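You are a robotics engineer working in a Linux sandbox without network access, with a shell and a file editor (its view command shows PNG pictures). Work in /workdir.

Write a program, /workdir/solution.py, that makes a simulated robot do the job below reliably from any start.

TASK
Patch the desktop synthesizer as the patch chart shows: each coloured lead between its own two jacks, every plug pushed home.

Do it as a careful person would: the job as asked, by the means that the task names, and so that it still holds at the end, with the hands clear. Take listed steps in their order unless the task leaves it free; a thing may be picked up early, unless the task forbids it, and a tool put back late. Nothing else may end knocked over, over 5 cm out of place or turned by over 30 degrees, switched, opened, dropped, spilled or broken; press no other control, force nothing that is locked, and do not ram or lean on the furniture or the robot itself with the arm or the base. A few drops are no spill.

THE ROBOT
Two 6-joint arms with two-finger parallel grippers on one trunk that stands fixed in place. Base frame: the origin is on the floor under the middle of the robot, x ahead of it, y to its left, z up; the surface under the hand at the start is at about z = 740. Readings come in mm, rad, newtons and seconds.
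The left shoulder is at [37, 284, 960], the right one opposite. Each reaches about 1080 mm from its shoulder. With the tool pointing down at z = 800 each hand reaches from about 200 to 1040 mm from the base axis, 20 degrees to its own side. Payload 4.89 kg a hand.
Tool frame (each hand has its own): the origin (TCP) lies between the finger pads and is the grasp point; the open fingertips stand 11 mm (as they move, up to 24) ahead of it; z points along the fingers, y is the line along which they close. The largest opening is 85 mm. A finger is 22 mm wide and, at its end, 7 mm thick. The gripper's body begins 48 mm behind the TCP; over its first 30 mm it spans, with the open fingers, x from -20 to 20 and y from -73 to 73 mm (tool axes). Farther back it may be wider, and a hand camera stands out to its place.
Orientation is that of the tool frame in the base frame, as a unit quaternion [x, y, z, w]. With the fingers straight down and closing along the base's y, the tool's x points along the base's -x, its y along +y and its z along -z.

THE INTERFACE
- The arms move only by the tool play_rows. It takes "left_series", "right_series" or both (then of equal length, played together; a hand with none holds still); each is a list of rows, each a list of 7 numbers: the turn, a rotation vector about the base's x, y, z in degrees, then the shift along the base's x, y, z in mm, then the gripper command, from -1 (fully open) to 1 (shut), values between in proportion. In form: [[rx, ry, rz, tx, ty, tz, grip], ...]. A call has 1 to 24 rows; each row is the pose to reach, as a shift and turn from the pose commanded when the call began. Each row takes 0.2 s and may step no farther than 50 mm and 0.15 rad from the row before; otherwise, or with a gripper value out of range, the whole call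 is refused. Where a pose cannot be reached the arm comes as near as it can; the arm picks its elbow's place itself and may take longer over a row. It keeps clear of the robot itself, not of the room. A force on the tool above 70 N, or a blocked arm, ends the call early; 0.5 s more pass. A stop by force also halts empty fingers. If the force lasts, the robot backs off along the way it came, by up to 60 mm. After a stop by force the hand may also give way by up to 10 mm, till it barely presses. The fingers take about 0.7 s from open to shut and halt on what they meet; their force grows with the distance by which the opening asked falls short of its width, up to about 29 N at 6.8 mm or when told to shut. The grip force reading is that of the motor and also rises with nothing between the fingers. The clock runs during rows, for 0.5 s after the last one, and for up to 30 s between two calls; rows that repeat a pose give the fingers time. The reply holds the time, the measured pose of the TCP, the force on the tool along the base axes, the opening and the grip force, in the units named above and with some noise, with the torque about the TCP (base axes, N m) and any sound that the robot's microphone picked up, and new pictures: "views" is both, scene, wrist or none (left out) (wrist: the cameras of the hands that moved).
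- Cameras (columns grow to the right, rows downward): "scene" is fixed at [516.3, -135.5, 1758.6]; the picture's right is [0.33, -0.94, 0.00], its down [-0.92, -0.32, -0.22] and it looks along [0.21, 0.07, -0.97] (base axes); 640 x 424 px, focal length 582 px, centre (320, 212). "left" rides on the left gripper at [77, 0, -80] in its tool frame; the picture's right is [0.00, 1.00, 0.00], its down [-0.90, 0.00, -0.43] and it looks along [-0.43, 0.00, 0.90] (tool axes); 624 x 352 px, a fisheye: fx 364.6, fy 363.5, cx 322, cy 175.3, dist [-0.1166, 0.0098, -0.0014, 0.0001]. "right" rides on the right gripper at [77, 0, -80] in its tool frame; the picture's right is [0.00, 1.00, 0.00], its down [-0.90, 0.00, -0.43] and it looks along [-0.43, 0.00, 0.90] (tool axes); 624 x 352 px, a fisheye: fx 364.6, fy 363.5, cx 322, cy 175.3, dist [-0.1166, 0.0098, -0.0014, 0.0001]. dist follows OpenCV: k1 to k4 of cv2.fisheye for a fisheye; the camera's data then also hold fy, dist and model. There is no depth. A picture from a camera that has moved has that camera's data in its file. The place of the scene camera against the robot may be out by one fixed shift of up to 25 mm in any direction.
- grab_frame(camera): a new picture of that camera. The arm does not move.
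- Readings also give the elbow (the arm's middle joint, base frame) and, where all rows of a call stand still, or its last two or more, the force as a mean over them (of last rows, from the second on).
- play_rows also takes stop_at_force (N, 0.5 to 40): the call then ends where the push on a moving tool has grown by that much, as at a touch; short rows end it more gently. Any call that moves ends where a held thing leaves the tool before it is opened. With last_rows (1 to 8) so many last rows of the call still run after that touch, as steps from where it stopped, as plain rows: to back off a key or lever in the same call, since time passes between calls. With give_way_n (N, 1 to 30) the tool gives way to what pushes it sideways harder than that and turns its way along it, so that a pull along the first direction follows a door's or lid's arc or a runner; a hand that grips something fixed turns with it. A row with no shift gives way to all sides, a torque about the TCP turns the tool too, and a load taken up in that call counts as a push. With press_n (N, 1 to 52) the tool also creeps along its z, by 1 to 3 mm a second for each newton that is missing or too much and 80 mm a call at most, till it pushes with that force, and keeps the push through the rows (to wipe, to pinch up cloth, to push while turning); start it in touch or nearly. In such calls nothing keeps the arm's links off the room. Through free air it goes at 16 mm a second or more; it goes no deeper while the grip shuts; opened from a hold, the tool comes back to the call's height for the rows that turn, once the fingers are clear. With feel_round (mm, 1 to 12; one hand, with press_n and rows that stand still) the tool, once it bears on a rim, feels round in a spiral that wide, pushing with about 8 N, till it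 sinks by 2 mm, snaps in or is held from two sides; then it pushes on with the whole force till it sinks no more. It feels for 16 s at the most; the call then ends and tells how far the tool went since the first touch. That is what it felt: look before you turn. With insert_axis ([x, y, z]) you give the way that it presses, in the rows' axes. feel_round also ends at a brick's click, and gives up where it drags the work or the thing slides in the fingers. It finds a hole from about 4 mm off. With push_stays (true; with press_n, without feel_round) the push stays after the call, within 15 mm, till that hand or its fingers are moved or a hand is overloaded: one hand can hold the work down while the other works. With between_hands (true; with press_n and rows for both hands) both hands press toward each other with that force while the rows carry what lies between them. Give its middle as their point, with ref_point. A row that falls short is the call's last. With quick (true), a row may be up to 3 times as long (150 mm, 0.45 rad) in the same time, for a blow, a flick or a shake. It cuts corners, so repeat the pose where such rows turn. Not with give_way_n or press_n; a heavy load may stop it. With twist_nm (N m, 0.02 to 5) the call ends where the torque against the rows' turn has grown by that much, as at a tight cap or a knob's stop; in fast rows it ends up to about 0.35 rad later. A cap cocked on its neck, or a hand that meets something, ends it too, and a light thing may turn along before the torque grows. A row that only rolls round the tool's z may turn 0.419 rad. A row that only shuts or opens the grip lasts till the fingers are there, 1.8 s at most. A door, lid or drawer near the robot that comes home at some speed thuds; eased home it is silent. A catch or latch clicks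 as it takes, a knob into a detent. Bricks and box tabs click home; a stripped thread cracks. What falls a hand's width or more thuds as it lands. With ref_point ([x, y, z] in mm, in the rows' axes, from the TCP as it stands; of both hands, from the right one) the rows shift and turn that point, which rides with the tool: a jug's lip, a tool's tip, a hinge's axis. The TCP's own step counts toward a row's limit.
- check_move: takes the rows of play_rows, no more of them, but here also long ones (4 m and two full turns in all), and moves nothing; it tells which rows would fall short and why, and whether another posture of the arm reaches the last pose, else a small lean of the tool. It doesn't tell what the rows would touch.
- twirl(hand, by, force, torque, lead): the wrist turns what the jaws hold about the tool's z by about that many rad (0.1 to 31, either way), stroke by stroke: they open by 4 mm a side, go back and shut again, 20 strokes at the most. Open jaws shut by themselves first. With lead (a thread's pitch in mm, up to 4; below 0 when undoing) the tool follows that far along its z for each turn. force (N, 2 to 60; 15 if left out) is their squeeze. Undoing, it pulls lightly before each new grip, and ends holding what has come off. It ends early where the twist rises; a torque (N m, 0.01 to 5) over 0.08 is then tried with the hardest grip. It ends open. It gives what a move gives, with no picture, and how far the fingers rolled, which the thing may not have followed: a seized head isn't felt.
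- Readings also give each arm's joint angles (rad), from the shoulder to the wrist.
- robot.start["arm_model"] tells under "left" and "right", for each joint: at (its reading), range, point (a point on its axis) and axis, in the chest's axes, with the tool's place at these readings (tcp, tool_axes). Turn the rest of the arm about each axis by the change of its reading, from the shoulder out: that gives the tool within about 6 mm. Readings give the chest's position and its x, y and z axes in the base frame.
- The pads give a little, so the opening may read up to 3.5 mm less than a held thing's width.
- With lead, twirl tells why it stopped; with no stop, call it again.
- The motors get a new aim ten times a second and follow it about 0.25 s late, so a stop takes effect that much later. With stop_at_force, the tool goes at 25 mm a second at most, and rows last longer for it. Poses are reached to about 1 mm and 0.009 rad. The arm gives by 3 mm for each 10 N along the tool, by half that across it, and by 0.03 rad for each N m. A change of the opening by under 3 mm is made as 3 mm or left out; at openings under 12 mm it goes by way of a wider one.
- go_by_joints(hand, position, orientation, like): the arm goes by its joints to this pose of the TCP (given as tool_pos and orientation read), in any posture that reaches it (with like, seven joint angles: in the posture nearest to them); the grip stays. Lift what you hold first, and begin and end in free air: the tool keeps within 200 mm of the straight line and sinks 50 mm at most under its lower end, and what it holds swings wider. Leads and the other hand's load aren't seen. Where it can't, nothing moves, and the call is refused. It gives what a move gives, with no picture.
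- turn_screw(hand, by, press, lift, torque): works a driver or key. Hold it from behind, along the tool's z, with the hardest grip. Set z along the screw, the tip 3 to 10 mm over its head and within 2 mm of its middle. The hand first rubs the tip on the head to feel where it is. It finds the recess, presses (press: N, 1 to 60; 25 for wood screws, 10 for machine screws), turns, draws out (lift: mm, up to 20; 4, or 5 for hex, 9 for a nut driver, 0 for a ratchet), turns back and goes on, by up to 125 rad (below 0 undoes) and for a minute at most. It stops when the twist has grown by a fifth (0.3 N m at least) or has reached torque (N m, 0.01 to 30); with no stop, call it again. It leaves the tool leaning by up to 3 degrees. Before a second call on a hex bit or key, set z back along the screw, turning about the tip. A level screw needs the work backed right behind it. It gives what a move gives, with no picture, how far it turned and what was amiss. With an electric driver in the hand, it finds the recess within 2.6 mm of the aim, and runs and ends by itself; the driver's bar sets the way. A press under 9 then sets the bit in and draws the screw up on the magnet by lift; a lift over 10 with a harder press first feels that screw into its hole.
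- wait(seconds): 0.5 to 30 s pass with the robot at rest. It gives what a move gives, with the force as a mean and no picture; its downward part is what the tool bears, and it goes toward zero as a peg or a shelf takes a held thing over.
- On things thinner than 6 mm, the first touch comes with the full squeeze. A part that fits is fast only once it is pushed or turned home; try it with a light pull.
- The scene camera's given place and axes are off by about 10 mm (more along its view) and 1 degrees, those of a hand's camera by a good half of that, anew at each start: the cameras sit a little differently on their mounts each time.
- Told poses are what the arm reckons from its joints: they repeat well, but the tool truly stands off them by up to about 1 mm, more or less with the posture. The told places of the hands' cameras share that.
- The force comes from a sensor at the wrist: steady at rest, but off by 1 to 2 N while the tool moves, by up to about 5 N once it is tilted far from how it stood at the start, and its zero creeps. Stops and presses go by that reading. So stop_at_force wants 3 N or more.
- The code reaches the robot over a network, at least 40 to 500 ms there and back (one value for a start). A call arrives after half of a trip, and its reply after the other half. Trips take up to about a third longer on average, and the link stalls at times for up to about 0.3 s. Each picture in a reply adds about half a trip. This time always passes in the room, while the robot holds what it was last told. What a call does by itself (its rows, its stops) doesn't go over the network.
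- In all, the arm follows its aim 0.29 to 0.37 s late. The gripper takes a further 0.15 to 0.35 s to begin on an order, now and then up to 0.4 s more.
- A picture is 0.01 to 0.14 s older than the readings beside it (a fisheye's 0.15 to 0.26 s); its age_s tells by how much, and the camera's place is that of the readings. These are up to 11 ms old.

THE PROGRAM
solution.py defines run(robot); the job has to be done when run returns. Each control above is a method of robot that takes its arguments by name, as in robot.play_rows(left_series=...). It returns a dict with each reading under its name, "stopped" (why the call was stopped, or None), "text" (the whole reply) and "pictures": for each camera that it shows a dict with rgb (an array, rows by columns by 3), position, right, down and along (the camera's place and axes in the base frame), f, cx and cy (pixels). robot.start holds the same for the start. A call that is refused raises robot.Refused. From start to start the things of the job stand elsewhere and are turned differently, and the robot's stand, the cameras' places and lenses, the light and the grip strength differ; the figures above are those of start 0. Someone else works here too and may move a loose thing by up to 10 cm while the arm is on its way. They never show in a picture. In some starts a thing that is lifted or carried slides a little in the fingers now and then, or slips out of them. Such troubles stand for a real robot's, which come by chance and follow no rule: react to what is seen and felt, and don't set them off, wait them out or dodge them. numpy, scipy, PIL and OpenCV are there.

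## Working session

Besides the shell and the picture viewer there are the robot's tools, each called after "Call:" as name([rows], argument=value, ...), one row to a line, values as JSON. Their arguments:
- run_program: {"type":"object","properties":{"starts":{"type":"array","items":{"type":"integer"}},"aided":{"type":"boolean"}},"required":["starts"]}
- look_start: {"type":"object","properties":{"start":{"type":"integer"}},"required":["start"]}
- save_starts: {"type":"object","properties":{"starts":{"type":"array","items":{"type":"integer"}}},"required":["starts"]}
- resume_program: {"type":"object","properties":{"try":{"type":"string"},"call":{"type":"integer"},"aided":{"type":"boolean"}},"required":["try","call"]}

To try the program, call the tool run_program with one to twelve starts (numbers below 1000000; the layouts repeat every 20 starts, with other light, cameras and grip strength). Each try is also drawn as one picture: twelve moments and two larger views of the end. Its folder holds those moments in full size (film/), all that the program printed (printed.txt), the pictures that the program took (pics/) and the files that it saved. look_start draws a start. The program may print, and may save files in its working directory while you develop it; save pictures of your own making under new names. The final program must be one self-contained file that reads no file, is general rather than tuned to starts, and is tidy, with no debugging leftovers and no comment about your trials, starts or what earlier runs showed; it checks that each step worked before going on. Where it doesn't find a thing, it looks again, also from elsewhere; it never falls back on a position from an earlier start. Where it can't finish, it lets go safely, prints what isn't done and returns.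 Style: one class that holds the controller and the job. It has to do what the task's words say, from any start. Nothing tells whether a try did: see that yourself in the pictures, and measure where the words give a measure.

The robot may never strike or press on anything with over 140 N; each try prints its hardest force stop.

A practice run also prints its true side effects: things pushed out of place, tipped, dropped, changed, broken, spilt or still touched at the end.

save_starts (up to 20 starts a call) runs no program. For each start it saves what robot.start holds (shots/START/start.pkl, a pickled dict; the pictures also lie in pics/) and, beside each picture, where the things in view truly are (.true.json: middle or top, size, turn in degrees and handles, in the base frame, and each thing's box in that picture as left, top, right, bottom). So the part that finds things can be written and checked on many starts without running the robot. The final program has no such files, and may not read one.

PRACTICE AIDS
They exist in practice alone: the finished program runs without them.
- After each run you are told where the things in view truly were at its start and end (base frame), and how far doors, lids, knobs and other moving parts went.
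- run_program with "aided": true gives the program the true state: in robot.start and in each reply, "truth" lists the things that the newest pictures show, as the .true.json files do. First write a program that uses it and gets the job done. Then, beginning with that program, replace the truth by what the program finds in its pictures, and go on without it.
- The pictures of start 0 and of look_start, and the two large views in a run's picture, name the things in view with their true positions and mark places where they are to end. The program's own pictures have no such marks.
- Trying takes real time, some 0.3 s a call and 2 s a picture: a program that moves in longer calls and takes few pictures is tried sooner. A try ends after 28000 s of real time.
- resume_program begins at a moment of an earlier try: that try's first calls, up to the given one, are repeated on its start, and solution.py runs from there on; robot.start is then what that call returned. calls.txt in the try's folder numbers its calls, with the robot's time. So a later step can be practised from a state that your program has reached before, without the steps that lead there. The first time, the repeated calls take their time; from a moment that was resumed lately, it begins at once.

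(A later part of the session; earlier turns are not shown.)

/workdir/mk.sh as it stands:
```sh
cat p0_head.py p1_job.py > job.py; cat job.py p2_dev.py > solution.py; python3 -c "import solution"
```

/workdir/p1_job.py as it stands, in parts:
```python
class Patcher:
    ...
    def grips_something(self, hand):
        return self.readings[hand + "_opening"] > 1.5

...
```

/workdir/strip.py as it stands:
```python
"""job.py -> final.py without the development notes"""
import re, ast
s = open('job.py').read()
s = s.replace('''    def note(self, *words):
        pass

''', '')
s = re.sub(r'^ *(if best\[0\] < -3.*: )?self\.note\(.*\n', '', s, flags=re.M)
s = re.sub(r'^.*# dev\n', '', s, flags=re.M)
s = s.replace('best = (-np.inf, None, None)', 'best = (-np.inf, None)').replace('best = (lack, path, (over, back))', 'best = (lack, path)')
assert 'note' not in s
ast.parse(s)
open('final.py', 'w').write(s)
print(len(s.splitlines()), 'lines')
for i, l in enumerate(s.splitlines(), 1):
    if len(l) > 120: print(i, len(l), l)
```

```bash
cd /workdir && sed -i 's/return self.readings\[hand + "_opening"\] > 1.5/return self.readings[hand + "_opening"] > 1/' p1_job.py && sh mk.sh && python3 strip.py && python3 -m pyflakes final.py 2>&1 | head; grep -n "note\|# dev" final.py; wc -l final.py; diff tmp/final_v10.py final.py; sed -n 1,30p dry.py
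```

```text
1629 lines
python3.13: No module named pyflakes
1629 final.py
16c16
< WIDE, NARROW, TIGHT, LOOSE, SHUT = 85.0, 24.0, 18.5, 15.5, 0.0
---
> WIDE, NARROW, TIGHT, LOOSE, SLIT, SHUT = 85.0, 24.0, 18.5, 15.5, 8.0, 0.0
298a299,301
>     # A first look that missed an outer column may have put the grid one column off.
>     synth = max((synth + [*turn("z", synth[3]) @ [0, y, 0], 0] for y in (0, -42, 42)),
>                 key=lambda pose: sum(len(jack_sightings(view, pose)[0]) for view in views))
496a500,507
> def cable_offset(sights, plug):
>     """How far off a plug's line its cable runs, a little behind the boot."""
>     offsets = np.arange(-8, 8.1, 0.5)[:, None] * unit(np.cross(UP, plug.pin))
>     points = plug.shoulder - np.arange(38, 47.0)[:, None, None] * plug.pin - UP + offsets
>     fill = np.nan_to_num([sample(like, project(view, points), np.nan) for view, like in sights]).mean((0, 1))
>     return offsets[np.argmax(np.convolve(fill, np.ones(7) / 7, "same") - 0.02 * length(offsets))]
> 
> 
538a550
>         self.blocked = {colour: [] for colour in COLOURS}
955c967,968
<         With a tight opening the hand may lean away from a wall, one finger brushing the floor.
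---
>         With a tight opening the hand may lean away from a wall, one finger brushing the floor. With a mere slit it
>         takes the cable behind the plug.
957c970
<         tight = opening == TIGHT
---
>         tight, back = opening == TIGHT, 27 if opening == SLIT else 2
960,961c973,974
<         grasps = [SimpleNamespace(hand=hand, slant=slant, depth=depth, hold=hold_on_plug(slant, depth), opening=opening,
<                                   side=from_rotvec(np.radians(roll) * plug.pin) @ level)
---
>         grasps = [SimpleNamespace(hand=hand, slant=slant, depth=depth, hold=hold_on_plug(slant, depth, back),
>                                   opening=opening, side=from_rotvec(np.radians(roll) * plug.pin) @ level, direct=False)
994a1008,1024
>     def narrowed(self, grasp, colour, plug):
>         """After a blocked grasp, one with the fingers less open; after another, one on the cable."""
>         stage = len(self.blocked[colour]) % 3
>         if stage:
>             grasp.opening = min(grasp.opening, LOOSE + 1)
>         return (stage == 2 and self.plan_grasp(grasp.hand, plug, (45, 35, 55, 25), 45, SLIT)) or grasp
> 
>     def last_look(self, grasp, colour, plug, views):
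>         """Where to grasp a plug, with one more view from right above it; the plug must not have moved."""
>         sights = [self.sight(view, colour) for view in views + [self.view(grasp.hand, 170)]]
>         final = fit_plug(sights, plug.shoulder, plug.pin, self.floor_under(plug.middle))
>         telling = np.isfinite(sample(sights[-1][1], project(sights[-1][0], plug.middle), np.nan))
>         if (telling and final.scores[-1] < 0.22) or length(final.middle - plug.middle) > 6:
>             raise RuntimeError(f"the {colour} plug has moved")
>         plug = final if final.score > plug.score - 0.05 else plug
>         return plug_at(plug.shoulder + cable_offset(sights, plug), plug.pin) if grasp.opening == SLIT else plug
> 
996,997c1026,1027
<         """Grasp a plug after a last look from right above it, and lift it a little."""
<         hand = grasp.hand
---
>         """Grasp a plug, or the cable behind it, and lift it a little."""
>         hand, by_cable = grasp.hand, grasp.opening == SLIT
1003,1009c1033
<         if views:
<             sights = [self.sight(view, colour) for view in views + [self.view(hand, 170)]]
<             final = fit_plug(sights, plug.shoulder, plug.pin, self.floor_under(plug.middle))
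<             telling = np.isfinite(sample(sights[-1][1], project(sights[-1][0], plug.middle), np.nan))
<             if (telling and final.scores[-1] < 0.22) or length(final.middle - plug.middle) > 6:
<                 raise RuntimeError(f"the {colour} plug has moved")
<             plug = final if final.score > plug.score - 0.05 else plug
---
>         plug = self.last_look(grasp, colour, plug, views) if views else plug
1015,1016c1039,1041
<         if length(self.force(hand) - unloaded) > 4:
<             self.push_aside(hand, plug, length(self.force(hand) - unloaded) > 12)
---
>         if length(self.force(hand) - unloaded) > (14 if by_cable else 4):
>             self.blocked[colour].append(plug.middle)
>             self.spread_fingers(hand)
1023c1048,1049
<         if not self.grips_plug(hand):
---
>         if not (self.grips_something(hand) if by_cable else self.grips_plug(hand)):
>             self.blocked[colour].append(plug.middle)
1025a1052,1055
>         self.blocked[colour] = []
>         if by_cable:
>             # Moved along its own line, the plug would draw its neighbour after it.
>             self.laid[colour] += [plug.middle + by * plug.pin for by in range(-100, 101, 50)]
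1028,1034c1058,1065
<     def push_aside(self, hand, plug, thick):
<         """Move what a finger has come down on beside a plug: drag a thick thing along, and spread the fingers."""
<         tcp, axes = self.aim[hand]
<         if thick:
<             lines = [[(tcp + by * way * unit(plug.pin * LEVEL), axes) for by in range(0, 41, 5)] for way in (1, -1)]
<             self.play(hand, max((self.clear_part(hand, line) for line in lines), key=len), stop_at_force=25)
<         self.set_fingers(hand, 55)
---
>     def spread_fingers(self, hand):
>         """Open the fingers as far as there is room, to push away what one of them has come down on."""
>         boxes = self.room()[1:] + self.standing_plugs()
>         free = [width for width in (35, 45, 55) if min(self.margins(hand, [self.aim[hand]], width, boxes)[1:]) > 0]
>         self.set_fingers(hand, max(free, default=self.opening[hand]))
> 
>     def grips_something(self, hand):
>         return self.readings[hand + "_opening"] > 1
1064a1096,1099
>     def from_edge(self, points):
>         """How far points lie behind the desk's front edge."""
>         return (points - chart_frame(self.chart)[0]) @ turn("z", self.chart[2])[:, 0] + DESK_DEPTH
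> 
1071c1106
<         desk[(patches - chart_frame(self.chart)[0]) @ turn("z", self.chart[2])[:, 0] < 15 - DESK_DEPTH] = off_edge
---
>         desk[self.from_edge(patches) < 15] = off_edge
1164c1199,1201
<         lifted = self.hanging_pose(hand, far_end.middle * LEVEL + clear(place) * UP, place.middle)
---
>         # The rising lead draws along what is tangled with it, so it is lifted well away from the desk's edge.
>         under = far_end.middle * LEVEL + [max(130 - self.from_edge(far_end.middle), 0), 0, 0]
>         lifted = self.hanging_pose(hand, under + clear(place) * UP, place.middle)
1442a1480,1484
>         def cost(option):
>             plug, grasp = option
>             blocked = any(length(plug.middle - spot) < 6 for spot in self.blocked[colour][-1:])
>             return grasp.cost - 30 * plug.score + 15 * blocked if grasp else np.inf
> 
1444,1445c1486
<         options = [(plug, self.choose_grasp(HANDS, plug, jack)) for plug in plugs]
<         for plug, grasp in sorted(options, key=lambda o: o[1].cost - 30 * o[0].score if o[1] else np.inf):
---
>         for plug, grasp in sorted([(plug, self.choose_grasp(HANDS, plug, jack)) for plug in plugs], key=cost):
1453c1494
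<                 return plug, grasp, views
---
>                 return plug, self.narrowed(grasp, colour, plug), views
1509c1550
<             if self.hold[hand] is not None and self.readings[hand + "_opening"] > 2:
---
>             if self.hold[hand] is not None and self.grips_something(hand):
"""kinematic dry run of the planning on all layouts"""
from job import *
import pickle,sys,traceback
from plan_view import things
np.set_printoptions(precision=0,suppress=True,linewidth=200)
class Fake:
    class Refused(Exception): pass
    def __init__(s,k):
        s.start=pickle.load(open(f'shots/{k}/start.pkl','rb')); s.r=dict(s.start); s.t=0
    def play_rows(s,**k):
        r=dict(s.r); s.t+=0.7
        for h in HANDS:
            rows=k.get(h+'_series')
            if not rows: continue
            a=np.array([[0]*7]+rows,float); assert len(rows)<=24
            d=length(np.diff(a[:,3:6],axis=0)); assert d.max()<=50
            R=Rotation.from_rotvec(np.radians(a[:,:3])); assert (R[1:]*R[:-1].inv()).magnitude().max()<=0.15
            s.t+=np.maximum(0.2,d/25 if 'stop_at_force' in k else 0).sum() if 'stop_at_force' in k else 0.2*len(rows)
            r[h+'_tool_pos']=np.array(r[h+'_tool_pos'])+a[-1,3:6]; r[h+'_orientation']=(R[-1]*Rotation.from_quat(r[h+'_orientation'])).as_quat()
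            r[h+'_opening']=max((1-a[-1,6])*42.5,11.5)
        r['stopped']=None; r['text']='snap'; s.r=r; return r
class Dry(Patcher):
    def __init__(s,k):
        super().__init__(Fake(k)); s.k=k; s.log=[]
        s.true={c:[plug_at(np.array(x['centre'])+10*p,p,score=.9,credit=.9) for x in things(k) if x['name']==c+' mini plug' for p in [turn('z',x['yaw']+90)[:,0]]] for c in COLOURS}
    def note(s,*w):
        if w[0].strip() in('route',):
            if w[1]<-3: s.log.append('route%.0f%s'%(w[1],w[2]))
            else: s.log.append('%d/%d'%w[2])
        if w[0]=='place': s.log.append('place%s@%d r%.1f c%.0f'%(((w[1]-s.synth[:3])@turn('z',s.synth[3]))[:2].round().astype(int),w[2],w[6],w[8]))
```

```bash
cd /workdir && cp final.py tmp/final_v11.py && cp p0_head.py tmp/p0_v11.py && cp p1_job.py tmp/p1_v11.py && cp final.py solution.py && python3 -c "import solution" && (OMP_NUM_THREADS=1 timeout 400 python3 dry.py 9 6 2>&1 | tail -8 | cut -c1-600)
```

```text
9 ok t=776 free from foot place[-45 -60]@150 r0.9 c13 swing0 place[-165  255]@210 r1.0 c26 swing0 place[-165  195]@210 r0.9 c33 swing0
6 ok t=766 place[-30 -60]@120 r1.0 c12 swing0 place[-90 270]@180 r1.0 c31 swing0 place[-150  195]@240 r1.0 c39 swing0
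```

Call:
run_program(starts=[140,141,142,143,144,145,146,147,148,169,166,155], aided=false)

```text
start 140: the program ran to its end; ended at 1193 s after 465 calls; force stops 0; side effects: none; picture: runs/034_start140/film.png
truly, at the start (base frame, mm): red synth lead middle [782.0, -330.0, 742.0]; red mini plug middle [665.0, -354.0, 746.0], turned 111.0 degrees; red mini plug middle [680.0, -391.0, 746.0], turned 111.0 degrees; blue synth lead middle [722.0, 114.0, 742.0]; blue mini plug middle [607.0, 131.0, 746.0], turned 82.0 degrees; blue mini plug middle [602.0, 91.0, 746.0], turned 82.0 degrees; yellow synth lead middle [836.0, -481.0, 742.0]; yellow mini plug middle [725.0, -435.0, 746.0], turned 77.0 degrees; yellow mini plug middle [716.0, -474.0, 746.0], turned 77.0 degrees; green synth lead middle [800.0, 67.0, 742.0]; green mini plug middle [681.0, 85.0, 746.0], turned 91.0 degrees; green mini plug middle [682.0, 45.0, 746.0], turned 91.0 degrees; white synth lead middle [726.0, 255.0, 742.0]; white mini plug middle [607.0, 247.0, 746.0], turned 103.0 degrees; white mini plug middle [616.0, 208.0, 746.0], turned 103.0 degrees; valve middle [681.0, 370.0, 791.0], turned -90.0 degrees
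truly, at the end (base frame, mm): red synth lead middle [788.0, -50.0, 811.0]; red mini plug middle [715.0, -31.0, 800.0], turned 78.0 degrees; red mini plug middle [718.0, -73.0, 800.0], turned 104.0 degrees; blue synth lead middle [754.0, -62.0, 826.0]; blue mini plug middle [667.0, -34.0, 800.0], turned 109.0 degrees; blue mini plug middle [723.0, -157.0, 800.0], turned 104.0 degrees; yellow synth lead middle [752.0, -109.0, 825.0]; yellow mini plug middle [670.0, -76.0, 800.0], turned -7.0 degrees; yellow mini plug middle [725.0, -199.0, 800.0], turned 97.0 degrees; green synth lead middle [758.0, -228.0, 826.0]; green mini plug middle [677.0, -202.0, 800.0], turned 92.0 degrees; green mini plug middle [728.0, -241.0, 800.0], turned -38.0 degrees; white synth lead middle [745.0, -204.0, 842.0]; white mini plug middle [675.0, -160.0, 800.0], turned 95.0 degrees; white mini plug middle [680.0, -244.0, 800.0], turned -82.0 degrees; valve middle [611.0, 370.0, 791.0], turned -90.0 degrees
All leads are patched.

start 141: the program ran to its end; ended at 1379 s after 499 calls; force stops 0; side effects: none; picture: runs/034_start141/film.png
truly, at the start (base frame, mm): red synth lead middle [826.0, -224.0, 742.0]; red mini plug middle [710.0, -209.0, 746.0], turned 97.0 degrees; red mini plug middle [715.0, -249.0, 746.0], turned 97.0 degrees; blue synth lead middle [872.0, 270.0, 743.0]; blue mini plug middle [765.0, 319.0, 746.0], turned 71.0 degrees; blue mini plug middle [751.0, 281.0, 746.0], turned 71.0 degrees; yellow synth lead middle [777.0, -332.0, 742.0]; yellow mini plug middle [665.0, -290.0, 746.0], turned 79.0 degrees; yellow mini plug middle [658.0, -330.0, 746.0], turned 79.0 degrees; green synth lead middle [847.0, 210.0, 742.0];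 green mini plug middle [761.0, 218.0, 746.0], turned 106.0 degrees; green mini plug middle [772.0, 180.0, 746.0], turned 106.0 degrees; white synth lead middle [855.0, 375.0, 742.0]; white mini plug middle [741.0, 412.0, 746.0], turned 82.0 degrees; white mini plug middle [735.0, 372.0, 746.0], turned 82.0 degrees; valve middle [611.0, 520.0, 791.0], turned -90.0 degrees
truly, at the end (base frame, mm): red synth lead middle [808.0, 91.0, 811.0]; red mini plug middle [739.0, 107.0, 800.0], turned -21.0 degrees; red mini plug middle [739.0, 65.0, 800.0], turned 95.0 degrees; blue synth lead middle [719.0, 106.0, 830.0]; blue mini plug middle [691.0, 107.0, 800.0], turned 126.0 degrees; blue mini plug middle [739.0, -19.0, 800.0], turned 97.0 degrees; yellow synth lead middle [773.0, 24.0, 830.0]; yellow mini plug middle [739.0, -60.0, 800.0], turned 92.0 degrees; yellow mini plug middle [691.0, 65.0, 800.0], turned -141.0 degrees; green synth lead middle [749.0, -97.0, 847.0]; green mini plug middle [691.0, -61.0, 800.0], turned 90.0 degrees; green mini plug middle [739.0, -103.0, 800.0], turned 110.0 degrees; white synth lead middle [761.0, -59.0, 850.0]; white mini plug middle [692.0, -103.0, 800.0], turned -58.0 degrees; white mini plug middle [691.0, -19.0, 800.0], turned 85.0 degrees; valve middle [611.0, 520.0, 791.0], turned -90.0 degrees
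Trouble: the fingers met something beside the blue plug.
Trouble: the fingers met something beside the blue plug.
All leads are patched.

start 142: the program ran to its end; ended at 1363 s after 455 calls; force stops 0; side effects: none; picture: runs/034_start142/film.png
truly, at the start (base frame, mm): red synth lead middle [775.0, -248.0, 742.0]; red mini plug middle [679.0, -178.0, 746.0], turned 64.0 degrees; red mini plug middle [661.0, -213.0, 746.0], turned 64.0 degrees; blue synth lead middle [639.0, 293.0, 744.0]; blue mini plug middle [553.0, 372.0, 746.0], turned 53.0 degrees; blue mini plug middle [529.0, 340.0, 746.0], turned 53.0 degrees; yellow synth lead middle [671.0, -165.0, 744.0]; yellow mini plug middle [553.0, -161.0, 746.0], turned 96.0 degrees; yellow mini plug middle [557.0, -200.0, 746.0], turned 96.0 degrees; green synth lead middle [748.0, 357.0, 742.0]; green mini plug middle [628.0, 357.0, 746.0], turned 99.0 degrees; green mini plug middle [635.0, 318.0, 746.0], turned 99.0 degrees; white synth lead middle [673.0, 435.0, 742.0]; white mini plug middle [555.0, 455.0, 746.0], turned 90.0 degrees; white mini plug middle [555.0, 415.0, 746.0], turned 90.0 degrees; valve middle [581.0, 570.0, 791.0], turned -90.0 degrees
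truly, at the end (base frame, mm): red synth lead middle [667.0, 179.0, 811.0]; red mini plug middle [597.0, 179.0, 800.0], turned -53.0 degrees; red mini plug middle [604.0, 138.0, 800.0], turned 105.0 degrees; blue synth lead middle [650.0, 145.0, 819.0]; blue mini plug middle [550.0, 171.0, 800.0], turned 91.0 degrees; blue mini plug middle [618.0, 55.0, 800.0], turned 99.0 degrees; yellow synth lead middle [648.0, 103.0, 823.0]; yellow mini plug middle [557.0, 130.0, 800.0], turned -36.0 degrees; yellow mini plug middle [625.0, 14.0, 800.0], turned 109.0 degrees; green synth lead middle [675.0, -3.0, 827.0]; green mini plug middle [577.0, 6.0, 800.0], turned 101.0 degrees; green mini plug middle [632.0, -28.0, 800.0], turned 114.0 degrees; white synth lead middle [648.0, 13.0, 841.0]; white mini plug middle [584.0, -36.0, 800.0], turned 105.0 degrees; white mini plug middle [570.0, 47.0, 800.0], turned 101.0 degrees; valve middle [511.0, 570.0, 791.0], turned -90.0 degrees
All leads are patched.

start 143: the program ran to its end; ended at 1423 s after 485 calls; force stops 0; side effects: none; picture: runs/034_start143/film.png
truly, at the start (base frame, mm): red synth lead middle [795.0, -325.0, 743.0]; red mini plug middle [676.0, -300.0, 746.0], turned 109.0 degrees; red mini plug middle [689.0, -338.0, 746.0], turned 109.0 degrees; blue synth lead middle [699.0, 180.0, 747.0]; blue mini plug middle [590.0, 226.0, 746.0], turned 76.0 degrees; blue mini plug middle [580.0, 188.0, 746.0], turned 75.0 degrees; yellow synth lead middle [716.0, -296.0, 742.0]; yellow mini plug middle [598.0, -320.0, 746.0], turned 111.0 degrees; yellow mini plug middle [613.0, -357.0, 746.0], turned 111.0 degrees; green synth lead middle [808.0, 206.0, 743.0]; green mini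 plug middle [698.0, 162.0, 746.0], turned 124.0 degrees; green mini plug middle [718.0, 127.0, 746.0], turned 116.0 degrees; white synth lead middle [793.0, 210.0, 745.0]; white mini plug middle [681.0, 247.0, 746.0], turned 86.0 degrees; white mini plug middle [672.0, 207.0, 746.0], turned 81.0 degrees; desktop synthesizer middle [682.0, -85.0, 772.0], turned -86.0 degrees
truly, at the end (base frame, mm): red synth lead middle [623.0, 25.0, 816.0]; red mini plug middle [661.0, 40.0, 800.0], turned -70.0 degrees; red mini plug middle [664.0, -2.0, 800.0], turned 97.0 degrees; blue synth lead middle [711.0, -5.0, 815.0]; blue mini plug middle [613.0, 36.0, 800.0], turned 99.0 degrees; blue mini plug middle [670.0, -86.0, 800.0], turned 100.0 degrees; yellow synth lead middle [700.0, -40.0, 831.0]; yellow mini plug middle [674.0, -127.0, 800.0], turned 96.0 degrees; yellow mini plug middle [616.0, -6.0, 800.0], turned 145.0 degrees; green synth lead middle [719.0, -142.0, 819.0]; green mini plug middle [677.0, -169.0, 800.0], turned -62.0 degrees; green mini plug middle [626.0, -131.0, 800.0], turned 90.0 degrees; white synth lead middle [693.0, -131.0, 844.0]; white mini plug middle [623.0, -89.0, 800.0], turned -84.0 degrees; white mini plug middle [629.0, -173.0, 800.0], turned -77.0 degrees; valve middle [561.0, 420.0, 791.0], turned -90.0 degrees
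Trouble: the fingers met something beside the yellow plug.
Trouble: the left hand has no free way.
All leads are patched.

start 144: the program ran to its end; ended at 1194 s after 437 calls; force stops 0; side effects: none; picture: runs/034_start144/film.png
truly, at the start (base frame, mm): red synth lead middle [772.0, -391.0, 742.0]; red mini plug middle [658.0, -364.0, 746.0], turned 82.0 degrees; red mini plug middle [652.0, -403.0, 746.0], turned 82.0 degrees; blue synth lead middle [885.0, 162.0, 743.0]; blue mini plug middle [766.0, 171.0, 746.0], turned 95.0 degrees; blue mini plug middle [769.0, 131.0, 746.0], turned 99.0 degrees; yellow synth lead middle [890.0, -464.0, 742.0]; yellow mini plug middle [775.0, -429.0, 746.0], turned 83.0 degrees; yellow mini plug middle [770.0, -469.0, 746.0], turned 83.0 degrees; green synth lead middle [790.0, 126.0, 742.0]; green mini plug middle [668.0, 105.0, 746.0], turned 110.0 degrees; green mini plug middle [688.0, 70.0, 746.0], turned 104.0 degrees; white synth lead middle [872.0, 241.0, 742.0]; white mini plug middle [753.0, 247.0, 746.0], turned 97.0 degrees; white mini plug middle [758.0, 207.0, 746.0], turned 97.0 degrees; valve middle [661.0, 370.0, 791.0], turned -90.0 degrees
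truly, at the end (base frame, mm): red synth lead middle [858.0, -30.0, 816.0]; red mini plug middle [788.0, -23.0, 800.0], turned -66.0 degrees; red mini plug middle [792.0, -64.0, 800.0], turned 99.0 degrees; blue synth lead middle [827.0, -60.0, 832.0]; blue mini plug middle [800.0, -148.0, 800.0], turned 99.0 degrees; blue mini plug middle [740.0, -27.0, 800.0], turned 115.0 degrees; yellow synth lead middle [830.0, -101.0, 831.0]; yellow mini plug middle [804.0, -190.0, 800.0], turned 94.0 degrees; yellow mini plug middle [744.0, -69.0, 800.0], turned 128.0 degrees; green synth lead middle [833.0, -240.0, 828.0]; green mini plug middle [756.0, -194.0, 800.0], turned 96.0 degrees; green mini plug middle [807.0, -232.0, 800.0], turned -67.0 degrees; white synth lead middle [823.0, -178.0, 850.0]; white mini plug middle [760.0, -236.0, 800.0], turned 55.0 degrees; white mini plug middle [752.0, -152.0, 800.0], turned 94.0 degrees; valve middle [661.0, 370.0, 791.0], turned -90.0 degrees
All leads are patched.

start 145: the program ran to its end; ended at 1418 s after 495 calls; force stops 0; side effects: none; picture: runs/034_start145/film.png
truly, at the start (base frame, mm): red synth lead middle [893.0, -365.0, 742.0]; red mini plug middle [783.0, -356.0, 746.0], turned 117.0 degrees; red mini plug middle [801.0, -391.0, 746.0], turned 117.0 degrees; blue synth lead middle [938.0, 130.0, 742.0]; blue mini plug middle [827.0, 175.0, 746.0], turned 77.0 degrees; blue mini plug middle [818.0, 134.0, 746.0], turned 79.0 degrees; yellow synth lead middle [775.0, -406.0, 742.0]; yellow mini plug middle [657.0, -391.0, 746.0], turned 123.0 degrees; yellow mini plug middle [679.0, -424.0, 746.0], turned 123.0 degrees; green synth lead middle [795.0, 160.0, 742.0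]; green mini plug middle [681.0, 122.0, 746.0], turned 118.0 degrees; green mini plug middle [700.0, 87.0, 746.0], turned 118.0 degrees; white synth lead middle [903.0, 255.0, 742.0]; white mini plug middle [784.0, 261.0, 746.0], turned 96.0 degrees; white mini plug middle [788.0, 222.0, 746.0], turned 96.0 degrees; desktop synthesizer middle [795.0, -148.0, 772.0], turned -87.0 degrees
truly, at the end (base frame, mm): red synth lead middle [845.0, -54.0, 836.0]; red mini plug middle [777.0, -22.0, 800.0], turned -81.0 degrees; red mini plug middle [779.0, -64.0, 800.0], turned 99.0 degrees; blue synth lead middle [816.0, -61.0, 824.0]; blue mini plug middle [729.0, -25.0, 800.0], turned -46.0 degrees; blue mini plug middle [783.0, -148.0, 800.0], turned 100.0 degrees; yellow synth lead middle [779.0, -98.0, 831.0]; yellow mini plug middle [731.0, -67.0, 800.0], turned -85.0 degrees; yellow mini plug middle [785.0, -190.0, 800.0], turned 94.0 degrees; green synth lead middle [821.0, -177.0, 837.0]; green mini plug middle [787.0, -232.0, 800.0], turned -176.0 degrees; green mini plug middle [737.0, -193.0, 800.0], turned 96.0 degrees; white synth lead middle [805.0, -180.0, 853.0]; white mini plug middle [739.0, -234.0, 800.0], turned 132.0 degrees; white mini plug middle [735.0, -151.0, 800.0], turned 89.0 degrees; brass thumb nut middle [676.0, 547.0, 905.0], turned -90.0 degrees
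All leads are patched.

start 146: the program ran to its end; ended at 1444 s after 534 calls; force stops 0; side effects: none; picture: runs/034_start146/film.png
truly, at the start (base frame, mm): red synth lead middle [823.0, -274.0, 742.0]; red mini plug middle [707.0, -254.0, 746.0], turned 91.0 degrees; red mini plug middle [707.0, -294.0, 746.0], turned 91.0 degrees; blue synth lead middle [828.0, 200.0, 745.0]; blue mini plug middle [741.0, 279.0, 746.0], turned 62.0 degrees; blue mini plug middle [715.0, 247.0, 746.0], turned 58.0 degrees; yellow synth lead middle [723.0, -367.0, 742.0]; yellow mini plug middle [626.0, -297.0, 746.0], turned 64.0 degrees; yellow mini plug middle [608.0, -333.0, 746.0], turned 64.0 degrees; green synth lead middle [816.0, 159.0, 745.0]; green mini plug middle [698.0, 187.0, 746.0], turned 80.0 degrees; green mini plug middle [699.0, 151.0, 746.0], turned 80.0 degrees; white synth lead middle [712.0, 293.0, 742.0]; white mini plug middle [617.0, 305.0, 746.0], turned 58.0 degrees; white mini plug middle [596.0, 272.0, 746.0], turned 58.0 degrees; valve middle [611.0, 470.0, 791.0], turned -90.0 degrees
truly, at the end (base frame, mm): red synth lead middle [800.0, 69.0, 811.0]; red mini plug middle [732.0, 87.0, 800.0], turned -51.0 degrees; red mini plug middle [730.0, 45.0, 800.0], turned 94.0 degrees; blue synth lead middle [775.0, 44.0, 824.0]; blue mini plug middle [684.0, 89.0, 800.0], turned 114.0 degrees; blue mini plug middle [726.0, -39.0, 800.0], turned 102.0 degrees; yellow synth lead middle [761.0, 0.0, 822.0]; yellow mini plug middle [724.0, -81.0, 800.0], turned 90.0 degrees; yellow mini plug middle [682.0, 47.0, 800.0], turned 125.0 degrees; green synth lead middle [761.0, -56.0, 838.0]; green mini plug middle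 [676.0, -79.0, 800.0], turned 84.0 degrees; green mini plug middle [722.0, -123.0, 800.0], turned 25.0 degrees; white synth lead middle [742.0, -77.0, 850.0]; white mini plug middle [675.0, -121.0, 800.0], turned 123.0 degrees; white mini plug middle [678.0, -37.0, 800.0], turned 87.0 degrees; brass thumb nut middle [626.0, 647.0, 905.0], turned -90.0 degrees
Trouble: the fingers met something beside the green plug.
Trouble: the fingers met something beside the green plug.
All leads are patched.

start 147: the program ran to its end; ended at 1266 s after 471 calls; force stops 0; side effects: none; picture: runs/034_start147/film.png
truly, at the start (base frame, mm): red synth lead middle [845.0, -355.0, 742.0]; red mini plug middle [732.0, -314.0, 746.0], turned 80.0 degrees; red mini plug middle [725.0, -354.0, 746.0], turned 80.0 degrees; blue synth lead middle [786.0, 170.0, 742.0]; blue mini plug middle [682.0, 229.0, 746.0], turned 70.0 degrees; blue mini plug middle [668.0, 192.0, 746.0], turned 70.0 degrees; yellow synth lead middle [736.0, -420.0, 742.0]; yellow mini plug middle [635.0, -355.0, 746.0], turned 67.0 degrees; yellow mini plug middle [619.0, -392.0, 746.0], turned 67.0 degrees; green synth lead middle [718.0, 42.0, 742.0]; green mini plug middle [629.0, 122.0, 746.0], turned 58.0 degrees; green mini plug middle [608.0, 88.0, 746.0], turned 58.0 degrees; white synth lead middle [767.0, 274.0, 742.0]; white mini plug middle [652.0, 306.0, 746.0], turned 84.0 degrees; white mini plug middle [647.0, 267.0, 746.0], turned 84.0 degrees; valve middle [611.0, 420.0, 791.0], turned -90.0 degrees
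truly, at the end (base frame, mm): red synth lead middle [824.0, -27.0, 812.0]; red mini plug middle [757.0, 0.0, 800.0], turned -62.0 degrees; red mini plug middle [752.0, -41.0, 800.0], turned 86.0 degrees; blue synth lead middle [793.0, -43.0, 820.0]; blue mini plug middle [743.0, -125.0, 800.0], turned 82.0 degrees; blue mini plug middle [709.0, 5.0, 800.0], turned -108.0 degrees; yellow synth lead middle [782.0, -88.0, 828.0]; yellow mini plug middle [738.0, -167.0, 800.0], turned 84.0 degrees; yellow mini plug middle [705.0, -36.0, 800.0], turned 170.0 degrees; green synth lead middle [765.0, -212.0, 828.0]; green mini plug middle [691.0, -161.0, 800.0], turned 86.0 degrees; green mini plug middle [734.0, -208.0, 800.0], turned -74.0 degrees; white synth lead middle [705.0, -117.0, 819.0]; white mini plug middle [695.0, -120.0, 800.0], turned 84.0 degrees; white mini plug middle [686.0, -203.0, 800.0], turned -88.0 degrees; valve middle [611.0, 420.0, 791.0], turned -90.0 degrees
All leads are patched.

start 148: the program ran to its end; ended at 1299 s after 494 calls; force stops 0; side effects: none; picture: runs/034_start148/film.png
truly, at the start (base frame, mm): red synth lead middle [779.0, -327.0, 742.0]; red mini plug middle [661.0, -308.0, 746.0], turned 91.0 degrees; red mini plug middle [661.0, -348.0, 746.0], turned 91.0 degrees; blue synth lead middle [907.0, 150.0, 742.0]; blue mini plug middle [789.0, 169.0, 746.0], turned 90.0 degrees; blue mini plug middle [789.0, 129.0, 746.0], turned 90.0 degrees; yellow synth lead middle [923.0, -378.0, 742.0]; yellow mini plug middle [803.0, -373.0, 746.0], turned 97.0 degrees; yellow mini plug middle [808.0, -413.0, 746.0], turned 97.0 degrees; green synth lead middle [772.0, 90.0, 742.0]; green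 mini plug middle [659.0, 130.0, 746.0], turned 80.0 degrees; green mini plug middle [652.0, 91.0, 746.0], turned 80.0 degrees; white synth lead middle [810.0, 193.0, 742.0]; white mini plug middle [706.0, 227.0, 746.0], turned 63.0 degrees; white mini plug middle [688.0, 191.0, 746.0], turned 63.0 degrees; valve middle [661.0, 420.0, 791.0], turned -90.0 degrees
truly, at the end (base frame, mm): red synth lead middle [860.0, 22.0, 811.0]; red mini plug middle [788.0, 30.0, 800.0], turned -8.0 degrees; red mini plug middle [794.0, -12.0, 800.0], turned 103.0 degrees; blue synth lead middle [834.0, -1.0, 820.0]; blue mini plug middle [806.0, -95.0, 800.0], turned 100.0 degrees; blue mini plug middle [740.0, 23.0, 800.0], turned -121.0 degrees; yellow synth lead middle [834.0, -47.0, 833.0]; yellow mini plug middle [812.0, -136.0, 800.0], turned 101.0 degrees; yellow mini plug middle [746.0, -19.0, 800.0], turned 138.0 degrees; green synth lead middle [863.0, -154.0, 816.0]; green mini plug middle [765.0, -143.0, 800.0], turned 95.0 degrees; green mini plug middle [818.0, -178.0, 800.0], turned 131.0 degrees; white synth lead middle [740.0, -94.0, 813.0]; white mini plug middle [771.0, -185.0, 800.0], turned 121.0 degrees; white mini plug middle [759.0, -102.0, 800.0], turned 99.0 degrees; valve middle [661.0, 420.0, 791.0], turned -90.0 degrees
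All leads are patched.

start 169: the program ran to its end; ended at 1611 s after 570 calls; force stops 0; side effects: none; picture: runs/034_start169/film.png
truly, at the start (base frame, mm): red synth lead middle [716.0, -159.0, 742.0]; red mini plug middle [596.0, -152.0, 746.0], turned 96.0 degrees; red mini plug middle [601.0, -191.0, 746.0], turned 96.0 degrees; blue synth lead middle [728.0, 345.0, 743.0]; blue mini plug middle [610.0, 327.0, 746.0], turned 109.0 degrees; blue mini plug middle [623.0, 289.0, 746.0], turned 109.0 degrees; yellow synth lead middle [711.0, -287.0, 742.0]; yellow mini plug middle [596.0, -256.0, 746.0], turned 85.0 degrees; yellow mini plug middle [592.0, -296.0, 746.0], turned 85.0 degrees; green synth lead middle [790.0, 192.0, 742.0]; green mini plug middle [693.0, 263.0, 746.0], turned 63.0 degrees; green mini plug middle [675.0, 227.0, 746.0], turned 63.0 degrees; white synth lead middle [819.0, 348.0, 743.0]; white mini plug middle [704.0, 380.0, 746.0], turned 83.0 degrees; white mini plug middle [700.0, 340.0, 746.0], turned 84.0 degrees; valve middle [611.0, 520.0, 791.0], turned -90.0 degrees
truly, at the end (base frame, mm): red synth lead middle [843.0, 143.0, 818.0]; red mini plug middle [781.0, 136.0, 800.0], turned 57.0 degrees; red mini plug middle [779.0, 94.0, 800.0], turned 87.0 degrees; blue synth lead middle [823.0, 94.0, 826.0]; blue mini plug middle [734.0, 139.0, 800.0], turned 146.0 degrees; blue mini plug middle [774.0, 10.0, 800.0], turned 95.0 degrees; yellow synth lead middle [811.0, 51.0, 825.0]; yellow mini plug middle [731.0, 97.0, 800.0], turned -36.0 degrees; yellow mini plug middle [771.0, -32.0, 800.0], turned 87.0 degrees; green synth lead middle [801.0, -59.0, 825.0]; green mini plug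 middle [723.0, -29.0, 800.0], turned 90.0 degrees; green mini plug middle [769.0, -74.0, 800.0], turned 1.0 degrees; white synth lead middle [783.0, -8.0, 861.0]; white mini plug middle [726.0, 13.0, 800.0], turned 95.0 degrees; white mini plug middle [721.0, -71.0, 800.0], turned -108.0 degrees; valve middle [681.0, 520.0, 791.0], turned -90.0 degrees
Trouble: the fingers met something beside the blue plug.
Trouble: the fingers met something beside the white plug.
Trouble: the fingers met something beside the white plug.
All leads are patched.

start 166: the program ran to its end; ended at 1360 s after 519 calls; force stops 0; side effects: none; picture: runs/034_start166/film.png
truly, at the start (base frame, mm): red synth lead middle [823.0, -274.0, 742.0]; red mini plug middle [707.0, -253.0, 746.0], turned 91.0 degrees; red mini plug middle [708.0, -293.0, 746.0], turned 91.0 degrees; blue synth lead middle [827.0, 200.0, 745.0]; blue mini plug middle [741.0, 279.0, 746.0], turned 62.0 degrees; blue mini plug middle [715.0, 247.0, 746.0], turned 58.0 degrees; yellow synth lead middle [723.0, -367.0, 742.0]; yellow mini plug middle [626.0, -297.0, 746.0], turned 64.0 degrees; yellow mini plug middle [608.0, -333.0, 746.0], turned 64.0 degrees; green synth lead middle [816.0, 160.0, 745.0]; green mini plug middle [698.0, 187.0, 746.0], turned 80.0 degrees; green mini plug middle [699.0, 151.0, 746.0], turned 80.0 degrees; white synth lead middle [712.0, 293.0, 742.0]; white mini plug middle [617.0, 306.0, 746.0], turned 58.0 degrees; white mini plug middle [596.0, 272.0, 746.0], turned 58.0 degrees; valve middle [611.0, 470.0, 791.0], turned -90.0 degrees
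truly, at the end (base frame, mm): red synth lead middle [802.0, 60.0, 814.0]; red mini plug middle [732.0, 87.0, 800.0], turned 8.0 degrees; red mini plug middle [730.0, 45.0, 800.0], turned 82.0 degrees; blue synth lead middle [776.0, 42.0, 832.0]; blue mini plug middle [684.0, 89.0, 800.0], turned 134.0 degrees; blue mini plug middle [726.0, -39.0, 800.0], turned 100.0 degrees; yellow synth lead middle [762.0, 0.0, 827.0]; yellow mini plug middle [724.0, -81.0, 800.0], turned 86.0 degrees; yellow mini plug middle [682.0, 47.0, 800.0], turned 121.0 degrees; green synth lead middle [766.0, -90.0, 825.0]; green mini plug middle [676.0, -79.0, 800.0], turned 97.0 degrees; green mini plug middle [722.0, -123.0, 800.0], turned -16.0 degrees; white synth lead middle [654.0, -37.0, 803.0]; white mini plug middle [675.0, -121.0, 800.0], turned 131.0 degrees; white mini plug middle [678.0, -37.0, 800.0], turned 88.0 degrees; brass thumb nut middle [626.0, 647.0, 905.0], turned -90.0 degrees
Trouble: the fingers met something beside the green plug.
Trouble: the fingers met something beside the green plug.
All leads are patched.

start 155: the program ran to its end; ended at 1342 s after 509 calls; force stops 0; side effects: none; picture: runs/034_start155/film.png
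truly, at the start (base frame, mm): red synth lead middle [679.0, -211.0, 742.0]; red mini plug middle [564.0, -242.0, 746.0], turned 115.0 degrees; red mini plug middle [580.0, -278.0, 746.0], turned 115.0 degrees; blue synth lead middle [666.0, 90.0, 742.0]; blue mini plug middle [549.0, 115.0, 746.0], turned 87.0 degrees; blue mini plug middle [547.0, 75.0, 746.0], turned 87.0 degrees; yellow synth lead middle [692.0, -371.0, 742.0]; yellow mini plug middle [572.0, -365.0, 746.0], turned 97.0 degrees; yellow mini plug middle [577.0, -404.0, 746.0], turned 97.0 degrees; green synth lead middle [836.0, 90.0, 742.0]; green mini plug middle [719.0, 97.0, 746.0], turned 90.0 degrees; green mini plug middle [719.0, 57.0, 746.0], turned 90.0 degrees; white synth lead middle [836.0, 227.0, 742.0]; white mini plug middle [719.0, 254.0, 746.0], turned 87.0 degrees; white mini plug middle [717.0, 214.0, 746.0], turned 87.0 degrees; desktop synthesizer middle [737.0, -147.0, 772.0], turned -93.0 degrees
truly, at the end (base frame, mm): red synth lead middle [800.0, -35.0, 833.0]; red mini plug middle [730.0, -63.0, 800.0], turned 98.0 degrees; red mini plug middle [732.0, -21.0, 800.0], turned 63.0 degrees; blue synth lead middle [773.0, -61.0, 834.0]; blue mini plug middle [725.0, -147.0, 800.0], turned 82.0 degrees; blue mini plug middle [684.0, -18.0, 800.0], turned -101.0 degrees; yellow synth lead middle [752.0, -101.0, 833.0]; yellow mini plug middle [682.0, -60.0, 800.0], turned -23.0 degrees; yellow mini plug middle [723.0, -188.0, 800.0], turned 86.0 degrees; green synth lead middle [743.0, -245.0, 827.0]; green mini plug middle [675.0, -186.0, 800.0], turned 65.0 degrees; green mini plug middle [721.0, -230.0, 800.0], turned -57.0 degrees; white synth lead middle [745.0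, -193.0, 850.0]; white mini plug middle [673.0, -228.0, 800.0], turned 82.0 degrees; white mini plug middle [678.0, -144.0, 800.0], turned 89.0 degrees; valve middle [561.0, 370.0, 791.0], turned -90.0 degrees
All leads are patched.
```

```bash
cd /workdir && cat t31.py; python3 t31.py 034 140 141 142 143 144 145; python3 t31.py 034 146 147 148 169 166 155; ls -la tmp/m140.png tmp/m146.png
```

```text
import cv2,numpy as np,glob,sys,json
run=sys.argv[1]; starts=sys.argv[2:]
rows=[]
for s in starts:
    P=sorted(p for p in glob.glob(f'runs/{run}_start{s}/pics/*.png') if not p.split('/')[-1].startswith('000'))
    # chart view: the one whose camera looks most nearly level, early on
    early=P[:8]; ch=max(early,key=lambda p:json.load(open(p[:-4]+'.json'))['along'][2])
    ims=[]
    for p in (ch,P[-2]):
        im=cv2.imread(p)[::-1,::-1].copy() if json.load(open(p[:-4]+'.json'))['right'][1]>0 else cv2.imread(p)
        im=im[:,90:-90].copy(); cv2.putText(im,s,(5,20),0,0.7,(0,255,255),2); ims.append(im)
    rows.append(np.hstack(ims))
rows+=[rows[0]*0]*(len(rows)%2)
cv2.imwrite('tmp/m%s.png'%starts[0],np.vstack([np.hstack(rows[i:i+2]) for i in range(0,len(rows),2)]))
-rw-r--r-- 1 agent agent 3115762 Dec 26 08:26 tmp/m140.png
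-rw-r--r-- 1 agent agent 3040859 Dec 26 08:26 tmp/m146.png
```

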